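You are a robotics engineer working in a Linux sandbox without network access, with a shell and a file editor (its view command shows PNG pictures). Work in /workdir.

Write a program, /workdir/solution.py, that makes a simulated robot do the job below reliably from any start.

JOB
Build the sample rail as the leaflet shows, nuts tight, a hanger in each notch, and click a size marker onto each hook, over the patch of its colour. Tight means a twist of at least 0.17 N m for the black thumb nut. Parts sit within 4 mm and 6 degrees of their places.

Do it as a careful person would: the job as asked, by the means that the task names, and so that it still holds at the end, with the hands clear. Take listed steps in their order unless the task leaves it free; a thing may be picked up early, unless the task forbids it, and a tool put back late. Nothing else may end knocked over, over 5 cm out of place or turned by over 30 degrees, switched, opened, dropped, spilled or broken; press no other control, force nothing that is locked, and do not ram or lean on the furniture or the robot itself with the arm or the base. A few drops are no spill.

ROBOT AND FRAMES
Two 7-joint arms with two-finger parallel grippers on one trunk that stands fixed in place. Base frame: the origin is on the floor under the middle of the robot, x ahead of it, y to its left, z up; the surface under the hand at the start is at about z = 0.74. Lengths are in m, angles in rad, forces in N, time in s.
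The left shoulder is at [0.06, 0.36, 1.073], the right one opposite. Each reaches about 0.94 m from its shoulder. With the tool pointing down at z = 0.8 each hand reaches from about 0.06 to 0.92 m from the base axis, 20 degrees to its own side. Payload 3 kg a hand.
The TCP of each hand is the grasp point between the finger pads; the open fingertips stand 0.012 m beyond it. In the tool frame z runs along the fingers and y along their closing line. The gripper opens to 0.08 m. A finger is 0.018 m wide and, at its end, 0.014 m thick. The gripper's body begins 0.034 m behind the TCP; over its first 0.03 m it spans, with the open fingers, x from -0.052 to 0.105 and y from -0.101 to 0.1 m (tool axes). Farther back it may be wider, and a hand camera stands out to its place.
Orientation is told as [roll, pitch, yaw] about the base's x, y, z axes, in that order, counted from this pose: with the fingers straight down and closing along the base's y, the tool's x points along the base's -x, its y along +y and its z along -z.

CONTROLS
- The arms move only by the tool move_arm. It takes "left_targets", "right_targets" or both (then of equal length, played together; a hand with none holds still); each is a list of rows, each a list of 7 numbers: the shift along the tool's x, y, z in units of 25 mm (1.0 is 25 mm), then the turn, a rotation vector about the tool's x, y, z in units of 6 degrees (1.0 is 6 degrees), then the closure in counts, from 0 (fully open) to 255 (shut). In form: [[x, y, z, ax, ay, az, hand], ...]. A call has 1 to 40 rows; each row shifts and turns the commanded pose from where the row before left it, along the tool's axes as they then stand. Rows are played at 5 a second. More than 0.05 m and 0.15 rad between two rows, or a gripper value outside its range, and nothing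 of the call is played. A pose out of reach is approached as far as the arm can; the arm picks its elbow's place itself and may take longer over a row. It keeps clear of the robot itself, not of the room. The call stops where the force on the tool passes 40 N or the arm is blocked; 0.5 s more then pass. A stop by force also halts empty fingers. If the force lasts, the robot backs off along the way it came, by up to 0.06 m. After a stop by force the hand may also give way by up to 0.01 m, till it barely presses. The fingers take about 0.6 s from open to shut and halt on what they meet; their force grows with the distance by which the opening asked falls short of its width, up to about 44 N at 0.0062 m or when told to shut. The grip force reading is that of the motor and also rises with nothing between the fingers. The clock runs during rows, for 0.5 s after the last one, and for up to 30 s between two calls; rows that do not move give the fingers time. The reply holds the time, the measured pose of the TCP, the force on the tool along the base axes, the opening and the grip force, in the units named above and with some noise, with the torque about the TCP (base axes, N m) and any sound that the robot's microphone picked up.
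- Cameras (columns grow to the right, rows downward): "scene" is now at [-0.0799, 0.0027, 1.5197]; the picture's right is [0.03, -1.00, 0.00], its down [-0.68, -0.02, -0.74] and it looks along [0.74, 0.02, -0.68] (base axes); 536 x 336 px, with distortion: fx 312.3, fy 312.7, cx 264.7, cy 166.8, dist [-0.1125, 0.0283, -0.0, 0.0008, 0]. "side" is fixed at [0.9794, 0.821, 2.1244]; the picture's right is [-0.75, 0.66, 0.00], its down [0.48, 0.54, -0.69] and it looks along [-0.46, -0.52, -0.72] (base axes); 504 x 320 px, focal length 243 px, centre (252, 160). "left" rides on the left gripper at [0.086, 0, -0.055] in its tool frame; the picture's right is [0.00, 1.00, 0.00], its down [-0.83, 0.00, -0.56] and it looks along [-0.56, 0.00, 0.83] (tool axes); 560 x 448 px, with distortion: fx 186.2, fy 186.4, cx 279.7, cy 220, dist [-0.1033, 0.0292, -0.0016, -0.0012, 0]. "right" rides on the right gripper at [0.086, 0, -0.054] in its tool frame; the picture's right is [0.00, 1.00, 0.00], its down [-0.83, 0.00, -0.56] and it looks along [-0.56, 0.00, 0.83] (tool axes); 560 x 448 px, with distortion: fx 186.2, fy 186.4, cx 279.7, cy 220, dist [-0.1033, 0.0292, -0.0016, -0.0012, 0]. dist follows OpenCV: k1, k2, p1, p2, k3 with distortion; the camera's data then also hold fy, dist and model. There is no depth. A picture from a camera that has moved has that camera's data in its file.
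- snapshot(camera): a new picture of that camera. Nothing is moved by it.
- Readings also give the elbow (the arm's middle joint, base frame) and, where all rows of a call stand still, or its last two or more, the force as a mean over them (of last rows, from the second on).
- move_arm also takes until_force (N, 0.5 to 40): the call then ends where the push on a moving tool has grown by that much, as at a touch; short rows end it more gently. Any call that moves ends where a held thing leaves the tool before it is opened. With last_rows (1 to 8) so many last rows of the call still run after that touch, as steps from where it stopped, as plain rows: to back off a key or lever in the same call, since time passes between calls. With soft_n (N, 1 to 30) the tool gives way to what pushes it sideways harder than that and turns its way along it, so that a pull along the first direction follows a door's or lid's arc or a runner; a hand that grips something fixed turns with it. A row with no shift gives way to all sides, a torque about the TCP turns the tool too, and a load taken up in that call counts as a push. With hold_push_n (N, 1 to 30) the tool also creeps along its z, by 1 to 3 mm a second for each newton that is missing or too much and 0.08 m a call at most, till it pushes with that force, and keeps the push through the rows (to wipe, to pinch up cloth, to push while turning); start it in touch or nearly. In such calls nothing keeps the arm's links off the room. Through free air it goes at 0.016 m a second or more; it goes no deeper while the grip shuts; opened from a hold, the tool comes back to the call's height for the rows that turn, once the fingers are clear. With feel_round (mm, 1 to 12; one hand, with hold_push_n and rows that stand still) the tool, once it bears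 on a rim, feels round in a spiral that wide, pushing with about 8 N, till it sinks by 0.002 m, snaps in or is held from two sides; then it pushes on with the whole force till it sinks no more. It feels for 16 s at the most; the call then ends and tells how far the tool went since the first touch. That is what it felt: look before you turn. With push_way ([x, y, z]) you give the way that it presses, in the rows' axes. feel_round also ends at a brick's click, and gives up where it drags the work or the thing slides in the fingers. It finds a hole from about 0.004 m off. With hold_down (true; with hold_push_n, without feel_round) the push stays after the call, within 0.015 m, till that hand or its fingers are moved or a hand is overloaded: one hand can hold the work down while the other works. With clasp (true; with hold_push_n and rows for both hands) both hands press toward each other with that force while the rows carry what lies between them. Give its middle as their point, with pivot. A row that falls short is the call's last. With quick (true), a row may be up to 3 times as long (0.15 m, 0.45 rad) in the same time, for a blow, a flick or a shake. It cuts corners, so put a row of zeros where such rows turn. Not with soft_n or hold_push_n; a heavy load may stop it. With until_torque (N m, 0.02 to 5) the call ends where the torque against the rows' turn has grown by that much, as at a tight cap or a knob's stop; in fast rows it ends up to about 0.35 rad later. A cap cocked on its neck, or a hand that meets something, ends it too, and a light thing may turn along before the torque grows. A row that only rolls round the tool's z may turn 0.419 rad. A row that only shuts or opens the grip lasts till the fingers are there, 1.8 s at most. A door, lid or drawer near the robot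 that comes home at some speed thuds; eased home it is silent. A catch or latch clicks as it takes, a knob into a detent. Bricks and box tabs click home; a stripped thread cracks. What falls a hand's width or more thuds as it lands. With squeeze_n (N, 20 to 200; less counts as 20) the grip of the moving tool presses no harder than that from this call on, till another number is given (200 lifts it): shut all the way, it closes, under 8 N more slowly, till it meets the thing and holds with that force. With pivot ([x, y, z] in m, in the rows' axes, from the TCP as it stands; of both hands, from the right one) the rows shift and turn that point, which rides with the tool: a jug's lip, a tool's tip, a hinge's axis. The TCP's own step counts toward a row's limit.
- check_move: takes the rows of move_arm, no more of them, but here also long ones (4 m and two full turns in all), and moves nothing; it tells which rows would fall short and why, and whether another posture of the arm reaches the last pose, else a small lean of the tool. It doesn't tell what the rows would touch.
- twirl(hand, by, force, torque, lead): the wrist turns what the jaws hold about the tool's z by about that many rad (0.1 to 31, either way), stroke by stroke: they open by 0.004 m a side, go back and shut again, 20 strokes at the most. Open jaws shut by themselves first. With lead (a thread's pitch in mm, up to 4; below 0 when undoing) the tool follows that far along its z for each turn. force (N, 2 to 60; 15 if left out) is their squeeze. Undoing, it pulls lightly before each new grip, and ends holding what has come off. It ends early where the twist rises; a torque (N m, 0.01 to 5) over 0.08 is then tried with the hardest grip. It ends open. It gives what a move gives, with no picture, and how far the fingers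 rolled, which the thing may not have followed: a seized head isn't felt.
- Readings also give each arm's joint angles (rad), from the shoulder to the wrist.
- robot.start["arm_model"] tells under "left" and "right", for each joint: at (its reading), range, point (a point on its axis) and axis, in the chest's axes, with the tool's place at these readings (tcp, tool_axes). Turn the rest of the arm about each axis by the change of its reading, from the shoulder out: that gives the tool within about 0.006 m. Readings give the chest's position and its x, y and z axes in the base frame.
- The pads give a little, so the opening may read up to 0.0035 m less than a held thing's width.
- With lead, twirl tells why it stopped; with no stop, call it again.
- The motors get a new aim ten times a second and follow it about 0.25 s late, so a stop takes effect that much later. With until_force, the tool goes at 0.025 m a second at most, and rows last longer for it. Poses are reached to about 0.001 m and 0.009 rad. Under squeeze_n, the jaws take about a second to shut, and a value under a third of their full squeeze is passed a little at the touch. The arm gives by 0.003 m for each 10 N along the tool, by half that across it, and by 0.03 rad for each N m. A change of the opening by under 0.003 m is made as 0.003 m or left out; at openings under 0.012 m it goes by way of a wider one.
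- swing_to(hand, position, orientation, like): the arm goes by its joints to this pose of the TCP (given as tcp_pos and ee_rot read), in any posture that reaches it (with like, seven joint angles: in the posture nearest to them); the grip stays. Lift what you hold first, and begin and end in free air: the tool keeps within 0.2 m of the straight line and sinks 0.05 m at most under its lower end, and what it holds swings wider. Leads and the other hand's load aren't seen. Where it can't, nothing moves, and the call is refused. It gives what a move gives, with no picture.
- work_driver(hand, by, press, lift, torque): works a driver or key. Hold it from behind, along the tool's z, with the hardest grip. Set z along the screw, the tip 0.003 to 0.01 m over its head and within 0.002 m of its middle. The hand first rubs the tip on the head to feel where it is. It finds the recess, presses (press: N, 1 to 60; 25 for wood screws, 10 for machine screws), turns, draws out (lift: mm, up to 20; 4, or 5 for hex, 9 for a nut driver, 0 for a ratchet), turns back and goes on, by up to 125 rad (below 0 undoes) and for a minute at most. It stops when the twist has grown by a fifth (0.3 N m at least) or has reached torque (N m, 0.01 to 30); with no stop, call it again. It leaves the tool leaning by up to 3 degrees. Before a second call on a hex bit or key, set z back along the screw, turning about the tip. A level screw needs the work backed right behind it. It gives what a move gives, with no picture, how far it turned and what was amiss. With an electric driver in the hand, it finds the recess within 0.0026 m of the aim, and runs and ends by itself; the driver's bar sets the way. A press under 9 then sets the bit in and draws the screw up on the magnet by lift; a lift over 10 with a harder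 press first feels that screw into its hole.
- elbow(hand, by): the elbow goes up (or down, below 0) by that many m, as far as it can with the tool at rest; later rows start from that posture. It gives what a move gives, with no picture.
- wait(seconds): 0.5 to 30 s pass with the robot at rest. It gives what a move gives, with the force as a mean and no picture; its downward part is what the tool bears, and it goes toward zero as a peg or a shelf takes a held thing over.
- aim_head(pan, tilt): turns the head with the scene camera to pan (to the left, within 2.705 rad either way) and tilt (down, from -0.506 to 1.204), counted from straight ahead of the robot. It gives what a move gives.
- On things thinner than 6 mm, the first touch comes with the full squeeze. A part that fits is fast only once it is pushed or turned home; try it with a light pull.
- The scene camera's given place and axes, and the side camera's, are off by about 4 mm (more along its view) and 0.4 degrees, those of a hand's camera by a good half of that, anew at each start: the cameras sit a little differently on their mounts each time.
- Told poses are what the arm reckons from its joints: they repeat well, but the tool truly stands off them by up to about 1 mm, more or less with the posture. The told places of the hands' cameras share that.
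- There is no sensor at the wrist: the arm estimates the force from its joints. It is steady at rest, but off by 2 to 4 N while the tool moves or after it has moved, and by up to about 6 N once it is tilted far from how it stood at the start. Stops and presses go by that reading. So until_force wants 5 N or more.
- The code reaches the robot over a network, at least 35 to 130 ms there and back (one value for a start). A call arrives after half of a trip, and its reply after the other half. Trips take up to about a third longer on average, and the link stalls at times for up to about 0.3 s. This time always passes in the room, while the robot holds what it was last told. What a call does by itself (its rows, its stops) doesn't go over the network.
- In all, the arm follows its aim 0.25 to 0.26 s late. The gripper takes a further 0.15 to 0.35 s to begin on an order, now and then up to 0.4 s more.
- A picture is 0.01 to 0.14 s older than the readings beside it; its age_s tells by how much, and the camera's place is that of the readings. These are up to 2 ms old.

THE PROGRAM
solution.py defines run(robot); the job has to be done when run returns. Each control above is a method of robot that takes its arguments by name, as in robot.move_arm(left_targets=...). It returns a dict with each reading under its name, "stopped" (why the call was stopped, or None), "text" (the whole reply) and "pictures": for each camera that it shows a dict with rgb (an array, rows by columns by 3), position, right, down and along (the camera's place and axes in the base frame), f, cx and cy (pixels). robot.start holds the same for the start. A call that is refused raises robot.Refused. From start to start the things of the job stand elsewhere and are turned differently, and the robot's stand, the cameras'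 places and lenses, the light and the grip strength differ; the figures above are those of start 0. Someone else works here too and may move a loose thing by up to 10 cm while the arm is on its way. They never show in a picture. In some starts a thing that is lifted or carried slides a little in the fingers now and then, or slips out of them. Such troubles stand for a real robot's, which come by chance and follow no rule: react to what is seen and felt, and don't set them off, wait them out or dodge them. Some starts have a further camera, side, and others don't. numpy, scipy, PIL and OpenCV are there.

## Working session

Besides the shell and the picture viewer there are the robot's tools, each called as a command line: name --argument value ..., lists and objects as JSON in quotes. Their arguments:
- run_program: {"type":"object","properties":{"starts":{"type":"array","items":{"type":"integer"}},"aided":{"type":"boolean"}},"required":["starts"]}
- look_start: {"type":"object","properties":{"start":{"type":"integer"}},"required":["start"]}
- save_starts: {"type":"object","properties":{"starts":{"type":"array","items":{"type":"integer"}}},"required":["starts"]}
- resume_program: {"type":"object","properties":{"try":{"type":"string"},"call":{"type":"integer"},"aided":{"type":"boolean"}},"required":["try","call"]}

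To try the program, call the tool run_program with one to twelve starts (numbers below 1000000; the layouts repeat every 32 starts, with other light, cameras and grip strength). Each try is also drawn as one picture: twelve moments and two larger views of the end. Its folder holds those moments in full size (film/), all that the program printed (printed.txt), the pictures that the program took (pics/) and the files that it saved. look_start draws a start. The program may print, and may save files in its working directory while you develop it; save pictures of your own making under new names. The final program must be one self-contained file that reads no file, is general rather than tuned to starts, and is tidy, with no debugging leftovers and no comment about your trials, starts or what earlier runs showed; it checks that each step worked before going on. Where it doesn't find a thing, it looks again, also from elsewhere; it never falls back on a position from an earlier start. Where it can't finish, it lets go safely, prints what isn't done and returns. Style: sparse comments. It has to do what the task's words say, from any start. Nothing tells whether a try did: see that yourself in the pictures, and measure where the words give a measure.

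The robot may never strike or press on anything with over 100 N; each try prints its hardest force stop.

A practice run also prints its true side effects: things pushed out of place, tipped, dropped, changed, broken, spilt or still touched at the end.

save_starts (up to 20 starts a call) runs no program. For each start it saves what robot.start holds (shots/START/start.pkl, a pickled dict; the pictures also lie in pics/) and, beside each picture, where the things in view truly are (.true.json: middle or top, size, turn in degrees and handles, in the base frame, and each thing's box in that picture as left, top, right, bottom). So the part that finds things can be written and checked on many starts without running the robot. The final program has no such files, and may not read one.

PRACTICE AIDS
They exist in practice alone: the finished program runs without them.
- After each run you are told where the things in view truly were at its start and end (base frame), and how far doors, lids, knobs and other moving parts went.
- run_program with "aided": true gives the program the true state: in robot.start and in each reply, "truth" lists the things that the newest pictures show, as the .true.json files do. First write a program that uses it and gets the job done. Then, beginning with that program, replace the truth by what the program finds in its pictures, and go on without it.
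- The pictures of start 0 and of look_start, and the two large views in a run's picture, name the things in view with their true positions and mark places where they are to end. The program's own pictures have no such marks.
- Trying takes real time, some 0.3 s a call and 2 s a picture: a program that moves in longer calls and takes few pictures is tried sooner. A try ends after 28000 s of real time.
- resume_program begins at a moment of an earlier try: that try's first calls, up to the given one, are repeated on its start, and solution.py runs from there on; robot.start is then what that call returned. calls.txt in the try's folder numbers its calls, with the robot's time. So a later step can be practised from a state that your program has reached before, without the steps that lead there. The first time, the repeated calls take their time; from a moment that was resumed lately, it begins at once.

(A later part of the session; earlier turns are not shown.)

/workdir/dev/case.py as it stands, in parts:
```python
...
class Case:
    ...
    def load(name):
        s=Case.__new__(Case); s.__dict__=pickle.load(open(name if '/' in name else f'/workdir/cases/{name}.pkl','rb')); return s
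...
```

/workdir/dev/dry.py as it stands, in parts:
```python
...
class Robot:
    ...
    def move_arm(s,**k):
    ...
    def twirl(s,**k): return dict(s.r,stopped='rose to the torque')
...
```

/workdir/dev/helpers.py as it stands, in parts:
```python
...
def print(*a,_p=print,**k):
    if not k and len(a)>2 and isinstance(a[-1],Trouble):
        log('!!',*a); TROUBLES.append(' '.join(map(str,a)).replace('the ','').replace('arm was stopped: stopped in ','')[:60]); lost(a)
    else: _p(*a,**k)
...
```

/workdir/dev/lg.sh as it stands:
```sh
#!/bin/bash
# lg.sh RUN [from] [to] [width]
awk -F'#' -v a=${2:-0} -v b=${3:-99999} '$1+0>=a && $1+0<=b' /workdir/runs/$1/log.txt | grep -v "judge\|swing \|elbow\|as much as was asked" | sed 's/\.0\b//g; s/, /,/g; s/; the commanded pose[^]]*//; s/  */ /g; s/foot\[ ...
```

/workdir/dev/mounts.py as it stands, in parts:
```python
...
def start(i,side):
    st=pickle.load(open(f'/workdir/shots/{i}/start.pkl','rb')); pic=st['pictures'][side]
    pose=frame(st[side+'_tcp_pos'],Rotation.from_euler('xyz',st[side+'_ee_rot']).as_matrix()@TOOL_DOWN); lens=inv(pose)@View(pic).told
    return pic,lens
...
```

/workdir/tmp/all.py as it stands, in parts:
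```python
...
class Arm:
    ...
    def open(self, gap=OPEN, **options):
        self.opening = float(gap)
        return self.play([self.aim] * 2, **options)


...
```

View /workdir/runs/043_start459/film.png

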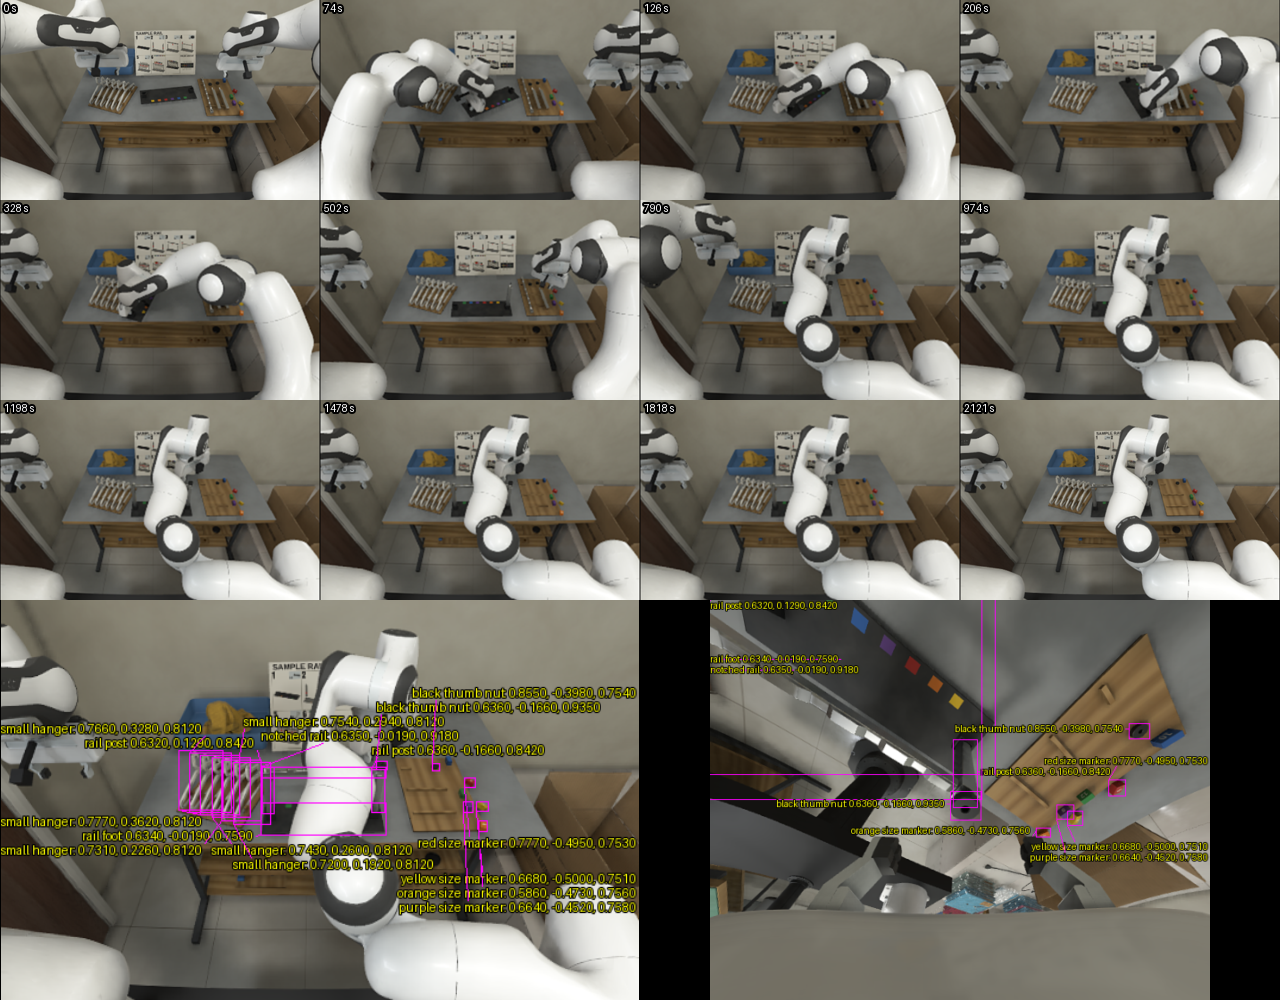

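```bash
cd /workdir; for d in runs/043_* runs/038_* ; do echo -n "$(basename $d): "; grep -h "twirl" $d/log.txt | sed 's/\[ /[/g' | awk '{n=NF; printf "%s/%s(y%s) ", $3,$4,$(n-1)}'; echo -n " | "; grep -h "^[0-9#p]* == \(nut 2\|hanger\)" $d/log.txt | head -2 | awk '{printf "%s%s ", $(NF-1),$NF}'; echo; done; grep -h "swing" runs/043_*/log.txt | head -30 | cut -c1-120; python - <<'E'
import pickle
s=pickle.load(open('/workdir/shots/0/start.pkl','rb'))
for k in ('left','right'): print(s['arm_model'][k]['range'], s['arm_model'][k]['at'])
E
```

```text
043_start449: 17.977/7(y-0.1035) 15.708/6(y-0.1024) 4.8/4(y-0.1027) 19.548/7(y0.1933) 15.708/6(y0.1938) 2.182/3(y0.1939)  | [-0.2,-0.0] [0.5,-0.2] 
043_start452: 17.453/7(y-0.1659) 14.207/8(y0.94) 6.737/5(y-0.166) 17.401/7(y0.939) 7.278/8(y0.1281) 10.263/7(y0.1265) 2.356/4(y0.1268)  | [-0.1,0.2] [0.9,-0.3] 
043_start456: 17.977/7(y0.941) 15.708/6(y-0.0999) 3.892/4(y-0.1004) 19.548/7(y0.1951) 7.33/8(y0.1958) 3.142/2(y0.1923) 8.779/7(y0.1973)  | [0.2,0.1] [0.5,-0.2] 
043_start459: 2.374/6(y-0.1673)  | 
043_start466: 17.802/7(y-0.0943) 13.614/7(y-0.0927) 6.301/5(y-0.0931) 19.548/7(y0.1992) 15.708/6(y0.94) 2.601/3(y0.1992)  | [0.0,-0.1] [0.5,-0.4] 
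043_start469: 17.453/7(y-0.1061) 15.708/6(y-0.1068) 4.538/4(y-0.1071) 19.548/7(y0.1902) 15.725/7(y0.19) 2.618/3(y0.1898)  | [0.0,0.1] [0.6,-0.3] 
043_start471: 17.453/7(y-0.1662) 15.708/6(y-0.1664) 5.515/4(y-0.1679) 19.548/7(y0.1294) 12.392/7(y0.1299) 6.353/5(y0.1302)  | [0.1,0.1] [0.4,-0.2] 
043_start472: 17.453/7(y-0.1539) 15.708/6(y-0.1528) 4.363/6(y-0.1535) 19.548/7(y0.941) 12.584/6(y0.1416) 5.515/6(y0.1427)  | [0.2,0.2] [0.8,-0.1] 
043_start474: 17.453/7(y-0.1455) 15.708/6(y-0.1459) 4.555/4(y-0.1465) 19.548/7(y0.1514) 14.539/7(y0.154) 3.491/4(y0.155) 0.192/2(y0.1515)  | [0.3,0.3] [0.7,0.0] 
043_start476: 17.453/7(y0.941) 15.708/6(y-0.1948) 4.363/6(y0.939) 19.548/7(y0.1011) 10.263/7(y0.1023) 7.383/7(y0.1016)  | [0.3,0.2] [0.9,-0.2] 
043_start477: 17.977/7(y0.941) 15.708/6(y-0.1041) 3.892/4(y0.939) 19.548/7(y0.1949) 15.708/6(y0.1924) 2.251/4(y0.1921)  | [0.3,0.0] [0.3,-0.3] 
043_start479: 17.977/7(y-0.0948) 15.708/6(y-0.0951) 3.508/4(y-0.0939) 19.548/7(y0.2031) 12.566/7(y0.2027) 5.707/4(y0.2012)  | [0.3,-0.8] [0.6,-0.1] 
038_start416: 17.628/7(y-0.0655) 10.542/7(y-0.0651) 9.669/6(y-0.0652) 19.548/7(y0.1876) 12.846/7(y0.1886) 5.969/6(y0.1873)  | [0.2,0.2] [-0.1,-0.1] 
038_start418: 19.548/7(y0.1621) 12.409/7(y0.163) 5.777/4(y0.1626) 17.628/7(y-0.131) 15.708/6(y0.94) 5.061/5(y-0.1323)  | [0.5,-0.0] [0.2,0.6] 
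038_start419: 17.453/7(y-0.1225) 15.708/6(y-0.1229) 5.131/4(y-0.1228) 19.548/7(y0.1748) 13.23/7(y0.1761) 5.55/8(y0.1757)  | [0.1,0.2] [0.7,-0.1] 
038_start421: 17.628/7(y-0.0393) 15.708/6(y-0.0383) 4.8/4(y-0.0399) 19.548/7(y0.2485) 15.708/6(y0.2477) 2.618/3(y0.2477)  | [0.2,0.1] [0.6,-0.1] 
038_start422: 17.802/7(y-0.1001) 14.05/7(y-0.1) 5.986/5(y0.939) 19.548/7(y0.1951) 9.233/7(y0.1981) 9.826/8(y0.1961)  | [0.3,0.4] [0.7,-0.1] 
038_start423: 17.453/7(y-0.1198) 16.232/6(y-0.1203) 4.782/4(y-0.1207) 19.548/7(y0.1764) 11.397/6(y0.1767) 7.941/5(y0.1763)  | [0.2,-0.0] [0.4,-0.1] 
038_start425: 17.977/7(y-0.1065) 15.708/6(y-0.1049) 4.451/4(y0.939) 19.548/7(y0.1906) 15.708/6(y0.1901) 2.164/5(y0.94)  | [0.3,0.1] [0.7,-0.3] 
038_start428: 17.802/7(y-0.0719) 15.708/6(y-0.0721) 4.346/4(y-0.072) 19.722/7(y0.2218) 12.217/7(y0.2213) 6.37/5(y0.2195)  | [0.3,0.3] [0.3,-0.0] 
038_start429: 17.453/7(y-0.1226) 15.708/6(y-0.1227) 4.782/4(y0.939) 19.548/7(y0.1747) 8.063/7(y0.1739) 7.732/6(y0.1734) 3.211/4(y0.173)  | [0.1,0.2] [0.3,-0.2] 
038_start430: 17.977/7(y-0.1661) 15.708/6(y-0.165) 4.346/4(y-0.1658) 19.548/7(y0.1309) 7.33/8(y0.1323) 6.946/7(y0.1307) 4.346/4(y0.1305)  | [-0.0,-0.1] [0.4,-0.3] 
038_start432: 17.453/7(y-0.196) 15.708/6(y0.939) 5.079/6(y-0.1961) 19.548/7(y0.0934) 15.533/6(y0.094) 2.601/3(y0.0928)  | [0.1,0.2] [0.6,-0.2] 
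038_start433: 17.453/7(y-0.1697) 15.708/6(y0.939) 4.695/6(y-0.169) 19.722/7(y0.941) 15.533/6(y0.939) 2.618/3(y0.1277)  | [0.1,0.5] [0.7,0.3] 
369#174p32   swing right [-0.12, -0.422, -0.209, 2.475, -0.091, 1.082, -0.269]
433#209p41   swing right [-0.117, -0.426, -0.211, 2.478, -0.099, 1.08, -0.264]
530#250p54   swing right [-0.11, -0.422, -0.218, 2.473, -0.096, 1.084, -0.265]
542#256p56   swing left [-0.113, -0.422, -0.216, 2.473, -0.103, 1.086, -0.264]
854#350p78   swing right [-0.12, -0.419, -0.208, 2.47, -0.099, 1.087, -0.262]
1202#442p99   swing right [-0.115, -0.426, -0.213, 2.48, -0.101, 1.075, -0.265]
1710#753p163   swing right [-0.119, -0.421, -0.209, 2.471, -0.096, 1.086, -0.265]
1720#760p165   swing left [-0.115, -0.422, -0.211, 2.475, -0.099, 1.082, -0.264]
1864#845p186   swing right [-0.112, -0.421, -0.215, 2.471, -0.105, 1.086, -0.26]
19#10p2   swing left [-0.175, -0.417, -0.161, 2.471, -0.07, 1.086, -0.288]
28#16p4   swing right [-0.759, -0.445, 0.382, 2.471, 0.182, 1.094, -0.496]
252#125p24   swing right [-0.738, -0.442, 0.363, 2.471, 0.173, 1.093, -0.483]
258#128p25   swing right [-0.738, -0.442, 0.363, 2.471, 0.173, 1.093, -0.483]
328#166p35   swing left [-0.185, -0.421, -0.15, 2.478, -0.068, 1.075, -0.291]
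903#279p60   swing left [-0.182, -0.419, -0.152, 2.477, -0.07, 1.077, -0.286]
917#286p62   swing right [-0.733, -0.443, 0.358, 2.475, 0.173, 1.086, -0.49]
929#293p63   swing right [-0.731, -0.443, 0.356, 2.477, 0.171, 1.086, -0.49]
955#307p65   swing left [-0.18, -0.417, -0.154, 2.475, -0.07, 1.079, -0.291]
1007#336p70   swing left [-0.175, -0.414, -0.157, 2.47, -0.068, 1.089, -0.291]
1021#343p72   swing right [-0.73, -0.442, 0.356, 2.473, 0.169, 1.089, -0.485]
1033#350p73   swing right [-0.726, -0.445, 0.354, 2.477, 0.168, 1.087, -0.485]
1061#366p75   swing left [-0.178, -0.415, -0.152, 2.471, -0.066, 1.084, -0.288]
1111#393p80   swing left [-0.178, -0.417, -0.154, 2.475, -0.072, 1.08, -0.283]
1125#400p82   swing right [-0.737, -0.443, 0.36, 2.473, 0.178, 1.091, -0.487]
1137#407p83   swing right [-0.735, -0.443, 0.36, 2.473, 0.176, 1.091, -0.485]
1163#423p85   swing left [-0.18, -0.417, -0.15, 2.477, -0.073, 1.077, -0.279]
1215#453p90   swing left [-0.169, -0.421, -0.162, 2.477, -0.075, 1.079, -0.278]
1810#801p158   swing right [-0.726, -0.442, 0.354, 2.475, 0.169, 1.089, -0.485]
1814#804p159   swing right [-0.726, -0.443, 0.353, 2.475, 0.169, 1.091, -0.487]
221#106p19   swing left [-0.168, -0.414, -0.164, 2.471, -0.073, 1.084, -0.284]
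[[-2.86234, 2.86234], [-1.72788, 1.72788], [-2.86234, 2.86234], [0.10472, 3.03687], [-2.86234, 2.86234], [-0.57596, 3.12414], [-3.64774, 2.07694]] [0.19705, -0.22846, 0.13195, 2.31605, 0.03438, 1.05296, 0.3077]
[[-2.86234, 2.86234], [-1.72788, 1.72788], [-2.86234, 2.86234], [0.10472, 3.03687], [-2.86234, 2.86234], [-0.57596, 3.12414], [-3.64774, 2.07694]] [0.09163, -0.10769, 0.08412, 2.16473, 0.01047, 1.08367, 0.17034]
```

```bash
cd /workdir; dev/lg.sh 043_start449 0 99999 200 | grep -n '!!\|DROP\|survey\|== mark\|== rev' | cut -c1-260
```

```text
1:24#15p5 survey 0.548  hang[771,261,811] hang[788,331,811] hang[780,296,812] hang[804,401,813] hang[813,436,813] hang[796,363,812] post[711,-244,763] post[710,-292,763] rail[752,-196,763] yell[779,-349
60:461#225p46 !! rail - the right arm was stopped: stopped in row 3 (right hand): the held thing left the tool
61:463#227p47 DROP rail from [750.7,-196.2,756] [-0,0,0] at [750.6,-196.1,781.2] [-0.1,0,0.2] truth [([750,-196,765],0,0)]
62:488#243p52 survey 0.548  hang[771,261,812] hang[779,296,812] hang[788,331,811] hang[804,401,813] hang[813,436,813] hang[797,366,812] rail[752,-197,763] yell[779,-349,758] oran[588,-289,756] red[835,-3
111:1056#380p84 !! hanger 0 - the left arm was stopped: stopped in row 21 (left hand): the held thing left the tool
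112:1058#382p85 DROP hanger from [769,260.1,863.1] [0.1,0,-13.9] at [760.6,92.9,1097.9] [-15.7,-0.5,89.4] truth [([737,115,751],80,83)]
113:1082#398p90 survey 0.548  hang[780,296,812] hang[788,332,811] hang[813,436,813] hang[804,401,813] hang[796,367,812] hang[739,117,750] yell[778,-349,759] oran[587,-288,756] red[835,-350,755] purp[671,-
168:1414#575p124 == marker 0 cpu217 [0.1,-0.2]
177:1451#593p129 !! marker 0 - the right arm was stopped: stopped in row 6 (right hand): the held thing left the tool
178:1453#595p130 DROP yellow from [777.8,-349.2,758] [0,0,179.9] at [773.1,-333.4,936.5] [0.2,0.3,179.8] truth [([778,-348,758],0,0)]
179:1476#611p135 survey 0.548  yell[780,-349,758] oran[588,-288,755] red[835,-349,755] purp[671,-349,759] blue[659,-395,748] gree[726,-350,755]
180:1486#612p135 == marker 0 cpu231 [-0.3,-0.3]
194:1539#645p142 == marker 1 cpu237 [-0.3,-0.1]
213:1646#714p154 == marker 2 cpu252 [-0.3,0.1]
225:1696#746p161 == marker 3 cpu257 [-0.3,0.1]
227:1705#750p163 !! marker 3 - the purple is not where it should be
228:1728#766p168 survey 0.548  purp[712,-294,757] blue[659,-395,748] gree[724,-349,757]
229:1734#767p168 == marker 3 cpu264 [-0.2,-0.1]
242:1785#800p175 == marker 4 cpu269 [-0.2,0.1]
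255:1855#838p185 !! marker 4 - the right arm was stopped: stopped in row 10 (right hand): the held thing left the tool
257:1857#840p186 DROP blue from [636.4,-346.1,758] [-0,0,146.1] at [647.6,-195.5,992.8] [0.2,-0.2,157.5] truth []
258:1882#857p191 survey 0.548  gree[726,-350,755]
259:1904#870p197 survey 0.548  gree[724,-349,759]
260:1914#871p197 == marker 4 cpu294 [-0.3,0]
264:1947#896p200 == marker 5 cpu295 [0.1,0]
277:2019#941p207 == review cpu300 [-0.3,0.1]
```

```bash
cd /workdir; dev/lg.sh 043_start449 1785 1950 220; dev/lg.sh 043_start449 2019 2300 160 | tail -14; grep judge runs/043_start449/log.txt | tail -4; cat runs/043_start449/printed.txt; cat dev/pic.py
```

```text
1785#800p175 == marker 4 cpu269 [-0.2,0.1]
1794#804p177 refit 2 s0.72 c0.1 blue [659.3,-394.5,748] y176 t90
1799#806p178 refit 3 s0.70 c0.5 blue [659.2,-394.1,748] y175.9 t90
1804#809p179 refine 4 s0.69 c0.5 blue [659.1,-393.9,748] y176 t90
1809#812p179 grasp gap27.4 36.9 r[660,-392,761] lean[-40,3] spin86
1810#813p179 picked [1. 0. 0.] [0. 0. 2.] tilt40 -> r[634,-350,768] lean[25,-17] spin56 cpu0.8
1814#815p180 hold [0.82 0.51] gap27.2 d[0.2,-0,3.6][-0,-0.4,0] blue [640.3,-339.7,788] y146.3 t19.7 | before blue [639.4,-341.1,791.2]
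1829#826p182 refit 2 s0.79 c1 blue [636.4,-346.1,758] y146 t0
1840#830p184 refit 2 s0.66 hanger [666,105,872] err[-0.1,0.2,-1.5] y-179.1 t0.4 /y-179 t0
1847#833p185 refine 3 s0.81 c1 blue [636.4,-346.1,758] y146.1 t0
1851#836p185 grasp gap15.4 36.4 r[636,-346,764] lean[0,0] spin-34
1853#837p185 picked [-0. -1. -0.] [0. 0. 0.] tilt0 -> r[666,105,945] lean[0,0] spin1 cpu1
1855#838p185 ['heard: thud','stopped in row 10 (right hand): the held thing left the tool] [[1.3,-0.4,-0.1]]
1855#838p185 !! marker 4 - the right arm was stopped: stopped in row 10 (right hand): the held thing left the tool
1857#839p185 ['heard: thud'] []
1857#840p186 DROP blue from [636.4,-346.1,758] [-0,0,146.1] at [647.6,-195.5,992.8] [0.2,-0.2,157.5] truth []
1882#857p191 survey 0.548  gree[726,-350,755]
1904#870p197 survey 0.548  gree[724,-349,759]
1914#871p197 == marker 4 cpu294 [-0.3,0]
1914#872p198 refine 1 s0.20 c1 blue [666.3,105,939] y-179.1 t0
1922#876p200 refine 2 s0.39 c1 blue [664.1,103.9,939.6] y-177.2 t4.2
1943#893p200 press 31 [ 2. -0.3 -12.8] [-0.3 1.2 2.1] 
1947#896p200 == marker 5 cpu295 [0.1,0]
2043#954p213 refit 2 s0.58 rail [666,46,918] err[0.3,1.2,-0.5] y90.8 t0 /y91 t0
2046#957p215 refine 1 s0.82 hanger [668,-55,872] err[-0.5,0.3,-0.5] y-178.7 t0.6 /y-179 t0
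2046#958p216 refine 1 s0.77 c1 yellow [669,-56,938] err[0.7,-0.9,-1.7] y-178.7 t1.5 /y1 t0
2048#961p218 refine 1 s0.79 hanger [667,-13,872] err[-0.4,0.7,-0.5] y-179 t0.5 /y-179 t0
2048#962p219 refine 1 s0.78 c0.9 orange [668,-15,938] err[1.2,-0.6,-2.1] y-179.1 t1.7 /y1 t0
2050#965p221 refine 1 s0.77 hanger [667,26,872] err[-0.4,0.3,-0.5] y-178.5 t0.4 /y-179 t0
2050#966p222 refine 1 s0.74 c1 red [668,25,938] err[0.9,-1.3,-2.2] y-178.2 t1.7 /y2 t0
2052#969p224 refine 1 s0.75 hanger [666,66,872] err[0.1,0.6,-0.5] y-179 t0.3 /y-179 t0
2052#970p225 refine 1 s0.73 c1 purple [667,65,938] err[1.3,-0.5,-2] y-178.4 t1.7 /y1 t0
2054#973p227 refine 1 s0.77 hanger [665,105,872] err[0.4,0.9,-0.5] y-178.9 t0.3 /y-179 t0
2054#974p228 refine 1 s0.34 c1 blue [668.2,100.5,941] y-178.6 t2.1
2058#977p230 refine 1 s0.82 hanger [664,146,872] err[-1.2,0.5,-0.5] y-178.8 t0.5 /y-179 t0
2058#978p231 refine 1 s0.72 c1 green [666,145.7,939.8] y-179.7 t1.1
2063#981p231 end cpu309
2063#984p234   judge hanger3 [-0.  -0.3 -0. ] 0 0
2063#984p234   judge purple [-0.  -0.3 -0. ] 0 0
2063#984p234   judge hanger4 [-1. -0. -0.] 0 0
2063#984p234   judge hanger5 [ 1.  -0.8 -0. ] 0 0
JUDGE OK 1.3 1 5
"""pic.py START N... [-s scale]: the program's pictures by number"""
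import sys; sys.path.insert(0,'/workdir/dev')
import glob; from mont import mont
a=sys.argv[1:]; s=1
if '-s' in a: s=float(a[-1]); a=a[:-2]
fs=[]
for x in a:
    if ':' in x: r,x=x.split(':'); run=sorted(glob.glob(f'/workdir/runs/*_start{r}'))[-1] if 'start' not in r else '/workdir/runs/'+r; P=[None]+sorted((f for f in glob.glob(run+'/pics/*.png') if not f.split('/')[-1].startswith('000')),key=lambda n:int(n.split('/')[-1].split('_')[0]))
    fs.append(P[int(x)])
mont(fs,'/workdir/tmp/a.png',min(3,len(fs)),s)
```

View /workdir/runs/043_start449/film.png

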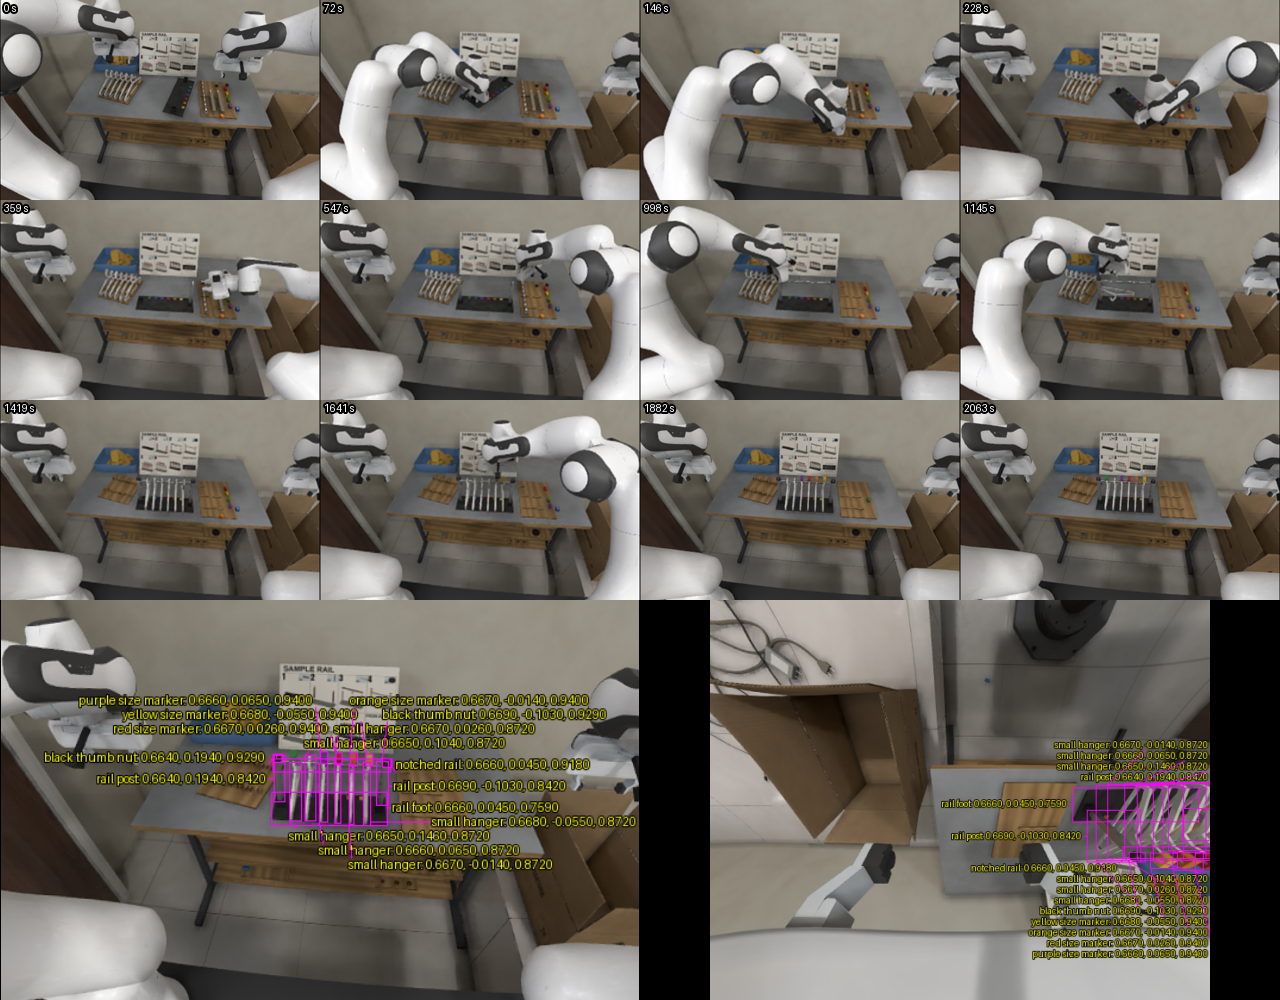

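```bash
cd /workdir; for s in 456 466 474 476 477 479; do echo "-- $s"; dev/lg.sh 043_start$s 0 99999 200 | grep '!!\|DROP\|force'; done; cat > tests/tw.py <<'E'
def run(robot):
    def show(tag,r): print(tag,r['right_joint angles'],r['right_elbow'],r['right_tcp_pos'],round(r['right_ee_rot'][2],2),r.get('fingers rolled'),r.get('strokes'),r.get('stopped'))
    show('start',robot.start)
    for by in (1,2,2.6,5,5):
        r=robot.twirl(hand='right',by=by,force=15,torque=.25,lead=1.0); show(by,r)
    print(r['text'][-600:])
E
cp tests/tw.py solution.py
```

```text
-- 456
858#287p61 !! tight nut 2 - the nut is not tight: the grip shut on nothing
-- 466
1261#509p96 !! hanger 3 - the left arm was stopped: stopped in row 3 (left hand): the held thing left the tool
1264#511p97 DROP hanger from [722.7,395.2,863.8] [0.2,-0,-1.8] at [722.7,395.2,978.9] [0.2,-0.2,-1.8] truth []
1320#540p105 !! hanger 3 - something is in the way to the hanger
1437#602p119 !! hanger 4 - the hanger does not go into its notch
1447#604p119 ['stopped in row 40 (left hand): the force on the tool passed its limit at 46 N (the readings are from after the stop)] [[-0.1,4.3,-0.4]]
1447#604p119 !! hanger 4 - the left arm was stopped: stopped in row 40 (left hand): the force on the tool passed its limit at 46 N (the readings are from after the stop)
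-- 474
972#330p67 !! tight nut 2 - the nut is not tight: it turns too hard,or the strokes slip,at about 0.20 N m
1610#699p138 !! marker 3 - the purple is not where it should be
-- 476
66#21p6 !! foot - the foot is not where it should be
-- 477
1080#411p83 !! hanger 0 - the left arm was stopped: stopped in row 3 (left hand): the held thing left the tool
1082#413p84 DROP hanger from [734.7,270.7,864.2] [0.2,0,-8.9] at [733.8,270.8,888.9] [0.2,-0.2,-9] truth []
-- 479
1540#661p138 !! marker 3 - the right arm was stopped: stopped in row 11 (right hand): the held thing left the tool
1542#663p139 DROP purple from [805.6,-300,758] [-0,0,-171.2] at [725,-109.6,992.1] [0.2,0.2,-177] truth [([750,-137,748],60,90)]
```

resume_program --try "043_start459" --call 336 --aided true

```text
start 459: the program ran to its end; ended at 742 s after 5 calls; force stops 0; side effects: none; picture: runs/044_start459/film.png
truly, at the start (base frame, m): rail foot middle [0.754, -0.061, 0.759], turned -82.0 degrees; rail post middle [0.703, -0.347, 0.765], turned -90.0 degrees; rail post middle [0.703, -0.395, 0.765], turned -90.0 degrees; notched rail middle [0.745, -0.299, 0.765], turned 0.0 degrees; small hanger middle [0.777, 0.362, 0.812], turned -19.0 degrees; small hanger middle [0.766, 0.328, 0.812], turned -19.0 degrees; small hanger middle [0.754, 0.294, 0.812], turned -19.0 degrees; small hanger middle [0.743, 0.26, 0.812], turned -19.0 degrees; small hanger middle [0.731, 0.226, 0.812], turned -19.0 degrees; small hanger middle [0.72, 0.192, 0.812], turned -19.0 degrees; black thumb nut middle [0.843, -0.345, 0.754], turned 8.0 degrees; black thumb nut middle [0.855, -0.398, 0.754], turned -180.0 degrees; yellow size marker middle [0.668, -0.5, 0.751], turned -146.0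 degrees; orange size marker middle [0.586, -0.473, 0.756], turned -17.0 degrees; red size marker middle [0.777, -0.495, 0.753], turned -122.0 degrees; purple size marker middle [0.664, -0.452, 0.758], turned 0.0 degrees
truly, at the end (base frame, m): rail foot middle [0.634, -0.019, 0.759], turned 91.0 degrees; rail post middle [0.636, -0.167, 0.842], turned -1.0 degrees; rail post middle [0.632, 0.13, 0.842], turned 1.0 degrees; notched rail middle [0.635, -0.018, 0.918], turned 91.0 degrees; small hanger middle [0.777, 0.362, 0.812], turned -19.0 degrees; small hanger middle [0.766, 0.328, 0.812], turned -19.0 degrees; small hanger middle [0.754, 0.294, 0.812], turned -19.0 degrees; small hanger middle [0.743, 0.26, 0.812], turned -19.0 degrees; small hanger middle [0.731, 0.226, 0.812], turned -19.0 degrees; small hanger middle [0.72, 0.192, 0.812], turned -19.0 degrees; black thumb nut middle [0.636, -0.167, 0.932], turned 166.0 degrees; black thumb nut middle [0.855, -0.398, 0.754], turned -180.0 degrees; yellow size marker middle [0.668, -0.5, 0.751], turned -146.0 degrees; orange size marker middle [0.586, -0.473, 0.756], turned -17.0 degrees; red size marker middle [0.777, -0.495, 0.753], turned -122.0 degrees; purple size marker middle [0.664, -0.452, 0.758], turned 0.0 degrees
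start [0.3, 0.325, 0.024, 1.979, -0.017, 0.833, 0.014] [0.23, -0.3051, 1.3461] [0.6369, -0.1663, 0.9436] 0.32 None None None
1 [0.417, 0.328, -0.099, 1.977, 0.044, 0.838, 0.967] [0.2269, -0.2952, 1.346] [0.6369, -0.1668, 0.9434] -0.67 0.995 1 None
2 [0.387, 0.328, -0.068, 1.977, 0.024, 0.84, 0.867] [0.2281, -0.297, 1.346] [0.6362, -0.1672, 0.943] -0.56 2.007 3 None
2.6 [0.429, 0.333, -0.115, 1.97, 0.051, 0.846, 1.337] [0.2279, -0.2931, 1.3452] [0.6376, -0.1679, 0.9425] -1.05 2.601 2 None
5 [0.246, 0.339, 0.086, 1.962, -0.052, 0.859, 0.112] [0.235, -0.3088, 1.3441] [0.6374, -0.1671, 0.9418] 0.25 4.992 3 None
5 [0.061, 0.344, 0.279, 1.976, -0.143, 0.84, -1.133] [0.2391, -0.3261, 1.3441] [0.637, -0.1674, 0.9408] 1.55 4.992 4 None
14, -0.408, 0.063, 2.475, 0.028, 1.079, -0.368]
left_elbow: [0.0159, 0.3351, 1.396]
right_tcp_pos: [0.637, -0.1674, 0.9408]
right_ee_rot: [-0.005, 0.012, 1.553]
right_ft_force: [0.7, 0.4, -0.7]
right_mean force: [0.65, 0.45, -0.81]
right_wrist_torque: [-0.03, 0.08, -0.08]
right_finger_gap: 0.0376
right_gripper_force: 0.0
right_joint angles: [0.061, 0.344, 0.279, 1.976, -0.143, 0.84, -1.133]
right_elbow: [0.2391, -0.3261, 1.3441]
chest position: [-0.0002, 0.0, 1.0732]
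chest axes: [[1.0, 0.0, 0.0], [0.0, 1.0, 0.0], [0.0, 0.0, 1.0]]
head pan, tilt: [-0.003, 0.778]
fingers rolled: 4.992
strokes: 4
```

```bash
cd /workdir; cat > tests/tw.py <<'E'
import numpy as np
def run(robot):
    def show(tag,r): print(tag,r['right_joint angles'],r['right_tcp_pos'],round(r['right_ee_rot'][2],2),r.get('fingers rolled'),r.get('strokes'),r.get('stopped'),r['time'])
    r=robot.start
    for q,by in ((-2.1,31),(-0.8,31),(-2.1,31),(-2.1,31)):
        d=q-r['right_joint angles'][6]; n=int(abs(d)/.14)+1
        r=robot.move_arm(right_targets=[[0,0,0,0,0,d/n/np.radians(6),134]]*n); show('roll',r)
        r=robot.twirl(hand='right',by=by,force=15,torque=.25,lead=1.0); show(by,r)
E
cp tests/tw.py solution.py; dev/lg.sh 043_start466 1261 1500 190
```

```text
1261#509p96 ['stopped in row 3 (left hand): the held thing left the tool] [[2,3.4,-2.4]]
1261#509p96 !! hanger 3 - the left arm was stopped: stopped in row 3 (left hand): the held thing left the tool
1264#511p97 DROP hanger from [722.7,395.2,863.8] [0.2,-0,-1.8] at [722.7,395.2,978.9] [0.2,-0.2,-1.8] truth []
1290#530p102 survey 0.548  hang[725,432,812] hang[726,468,812] hang[719,394,813] yell[716,-342,756] oran[614,-382,756] red[835,-354,759] purp[722,-396,751] blue[891,-353,758] gree[662,-343,7
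1301#531p102 == hanger 3 cpu144 [-0.2,-0.3]
1309#535p104 refit 2 s0.63 rail [664,54,919] err[1.1,1.2,0.7] y98.9 t0 /y99 t0
1316#538p105 refine 1 s0.45 hanger [720,390,812] err[-22.7,-4.3,0.3] y-1.4 t6.1 /y-2 t0
1320#540p105 !! hanger 3 - something is in the way to the hanger
1344#555p110 survey 0.548  hang[725,432,812] hang[726,468,812] hang[720,394,813] yell[716,-342,756] oran[614,-382,756] red[835,-353,758] purp[723,-397,748] blue[892,-354,758] gree[661,-343,7
1355#556p110 == hanger 3 cpu157 [0,-0.2]
1362#560p112 refit 2 s0.66 rail [664,54,918] err[1.3,1.5,0.3] y98.9 t0 /y99 t0
1371#565p113 refine 1 s0.79 hanger [723,432,812] err[-0.7,1.6,0.3] y-1.9 t0.2 /y-2 t0
1376#568p113 grasp gap6.4 36.9 l[723,431,874] lean[0,0] spin-182
1377#569p113 picked [-0. -1. -0.] [0. 0. 0.] tilt0 -> l[741,86,956] lean[5,-30] spin9 cpu1
1388#572p114 hold [0.79 0.79] gap6.4 d[0,0,0][0,0,0] hanger [696,78,895] err[1.1,1.4,-0.1] y-170.9 t0.1 /y-171 t0 | before [1.1,1.4,-0.1]
1388#572p114 refine 3 s0.63 rail [664,55,918] err[1.4,1.6,-0.2] y98.9 t0 /y99 t0
1397#580p115 refine 1 s0.82 hanger [662,73,872] err[1.7,1.3,-0.5] y-170.9 t0.4 /y-171 t0
1398#581p115 == hanger 4 cpu160 [0.2,-0.2]
1405#586p117 refit 2 s0.64 rail [664,54,918] err[1.3,1.5,0.1] y98.9 t0 /y99 t0
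1412#589p118 refine 1 s0.66 hanger [723,394,813] err[-19.7,0.5,1.1] y-2 t1.7 /y-2 t0
1416#592p118 grasp gap6.3 37.2 l[723,393,874] lean[2,0] spin-182
1418#593p118 picked [-0. -1. -0.] [0. 0. 0.] tilt0 -> l[734,125,956] lean[5,-29] spin9 cpu0.6
1429#596p119 hold [0.62 0.62] gap6.3 d[0,0,0][0,0,0] hanger [690,119,895] err[20,3.8,-0.1] y-170.9 t0.2 /y-171 t1 | before [20,3.8,-0.1]
1429#596p119 refine 3 s0.61 rail [664,55,918] err[1.3,1.8,-0.3] y98.9 t0 /y99 t0
1437#602p119 !! hanger 4 - the hanger does not go into its notch
1447#604p119 ['stopped in row 40 (left hand): the force on the tool passed its limit at 46 N (the readings are from after the stop)] [[-0.1,4.3,-0.4]]
1447#604p119 !! hanger 4 - the left arm was stopped: stopped in row 40 (left hand): the force on the tool passed its limit at 46 N (the readings are from after the stop)
1476#622p124 survey 0.548  hang[726,467,813] hang[658,396,813] yell[716,-341,756] oran[614,-382,756] red[836,-353,758] purp[722,-396,752] blue[891,-353,758] gree[662,-343,756]
1488#623p124 == hanger 4 cpu175 [-0,-0.1]
1495#627p126 refit 2 s0.59 rail [663,54,918] err[0.7,1.2,0.2] y98.9 t0 /y99 t0
```

resume_program --try "043_start459" --call 336 --aided true

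```text
start 459: the program ran to its end; ended at 812 s after 8 calls; force stops 0; side effects: none; picture: runs/045_start459/film.png
truly, at the start (base frame, m): rail foot middle [0.754, -0.061, 0.759], turned -82.0 degrees; rail post middle [0.703, -0.347, 0.765], turned -90.0 degrees; rail post middle [0.703, -0.395, 0.765], turned -90.0 degrees; notched rail middle [0.745, -0.299, 0.765], turned 0.0 degrees; small hanger middle [0.777, 0.362, 0.812], turned -19.0 degrees; small hanger middle [0.766, 0.328, 0.812], turned -19.0 degrees; small hanger middle [0.754, 0.294, 0.812], turned -19.0 degrees; small hanger middle [0.743, 0.26, 0.812], turned -19.0 degrees; small hanger middle [0.731, 0.226, 0.812], turned -19.0 degrees; small hanger middle [0.72, 0.192, 0.812], turned -19.0 degrees; black thumb nut middle [0.843, -0.345, 0.754], turned 8.0 degrees; black thumb nut middle [0.855, -0.398, 0.754], turned -180.0 degrees; yellow size marker middle [0.668, -0.5, 0.751], turned -146.0 degrees; orange size marker middle [0.586, -0.473, 0.756], turned -17.0 degrees; red size marker middle [0.777, -0.495, 0.753], turned -122.0 degrees; purple size marker middle [0.664, -0.452, 0.758], turned 0.0 degrees
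truly, at the end (base frame, m): rail foot middle [0.634, -0.019, 0.759], turned 91.0 degrees; rail post middle [0.636, -0.167, 0.842], turned 0.0 degrees; rail post middle [0.632, 0.13, 0.842], turned 1.0 degrees; notched rail middle [0.635, -0.017, 0.918], turned 91.0 degrees; small hanger middle [0.777, 0.362, 0.812], turned -19.0 degrees; small hanger middle [0.766, 0.328, 0.812], turned -19.0 degrees; small hanger middle [0.754, 0.294, 0.812], turned -19.0 degrees; small hanger middle [0.743, 0.26, 0.812], turned -19.0 degrees; small hanger middle [0.731, 0.226, 0.812], turned -19.0 degrees; small hanger middle [0.72, 0.192, 0.812], turned -19.0 degrees; black thumb nut middle [0.636, -0.167, 0.929], turned -39.0 degrees; black thumb nut middle [0.855, -0.398, 0.754], turned -180.0 degrees; yellow size marker middle [0.668, -0.5, 0.751], turned -146.0 degrees; orange size marker middle [0.586, -0.473, 0.756], turned -17.0 degrees; red size marker middle [0.777, -0.495, 0.753], turned -122.0 degrees; purple size marker middle [0.664, -0.452, 0.758], turned 0.0 degrees
roll [0.019, 0.342, 0.323, 1.976, -0.147, 0.84, -2.019] [0.6373, -0.1666, 0.9437] 2.44 None None None 644.9
31 [0.452, 0.326, -0.134, 1.998, 0.061, 0.801, 1.873] [0.6361, -0.166, 0.94] -1.59 19.722 7 None 708.3
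roll [0.106, 0.335, 0.23, 1.99, -0.101, 0.815, -0.695] [0.6364, -0.1651, 0.9401] 1.09 None None None 712.8
31 [0.435, 0.319, -0.112, 2.011, 0.045, 0.789, 1.843] [0.634, -0.1656, 0.939] -1.55 18.326 7 None 777.5
roll [-0.08, 0.351, 0.429, 2.002, -0.204, 0.806, -1.934] [0.6343, -0.1656, 0.9385] 2.4 None None None 783.9
31 [-0.037, 0.344, 0.382, 2.002, -0.183, 0.806, -1.637] [0.6342, -0.1657, 0.9385] 2.09 0.209 2 the twist at the wrist rose to the torque asked for 796.1
roll [-0.103, 0.354, 0.45, 2.0, -0.22, 0.812, -2.08] [0.6345, -0.1663, 0.939] 2.55 None None None 797.5
31 [-0.141, 0.36, 0.494, 2.0, -0.239, 0.812, -2.334] [0.6344, -0.1657, 0.9396] 2.82 0.681 2 the twist at the wrist rose to the torque asked for 812.1
```

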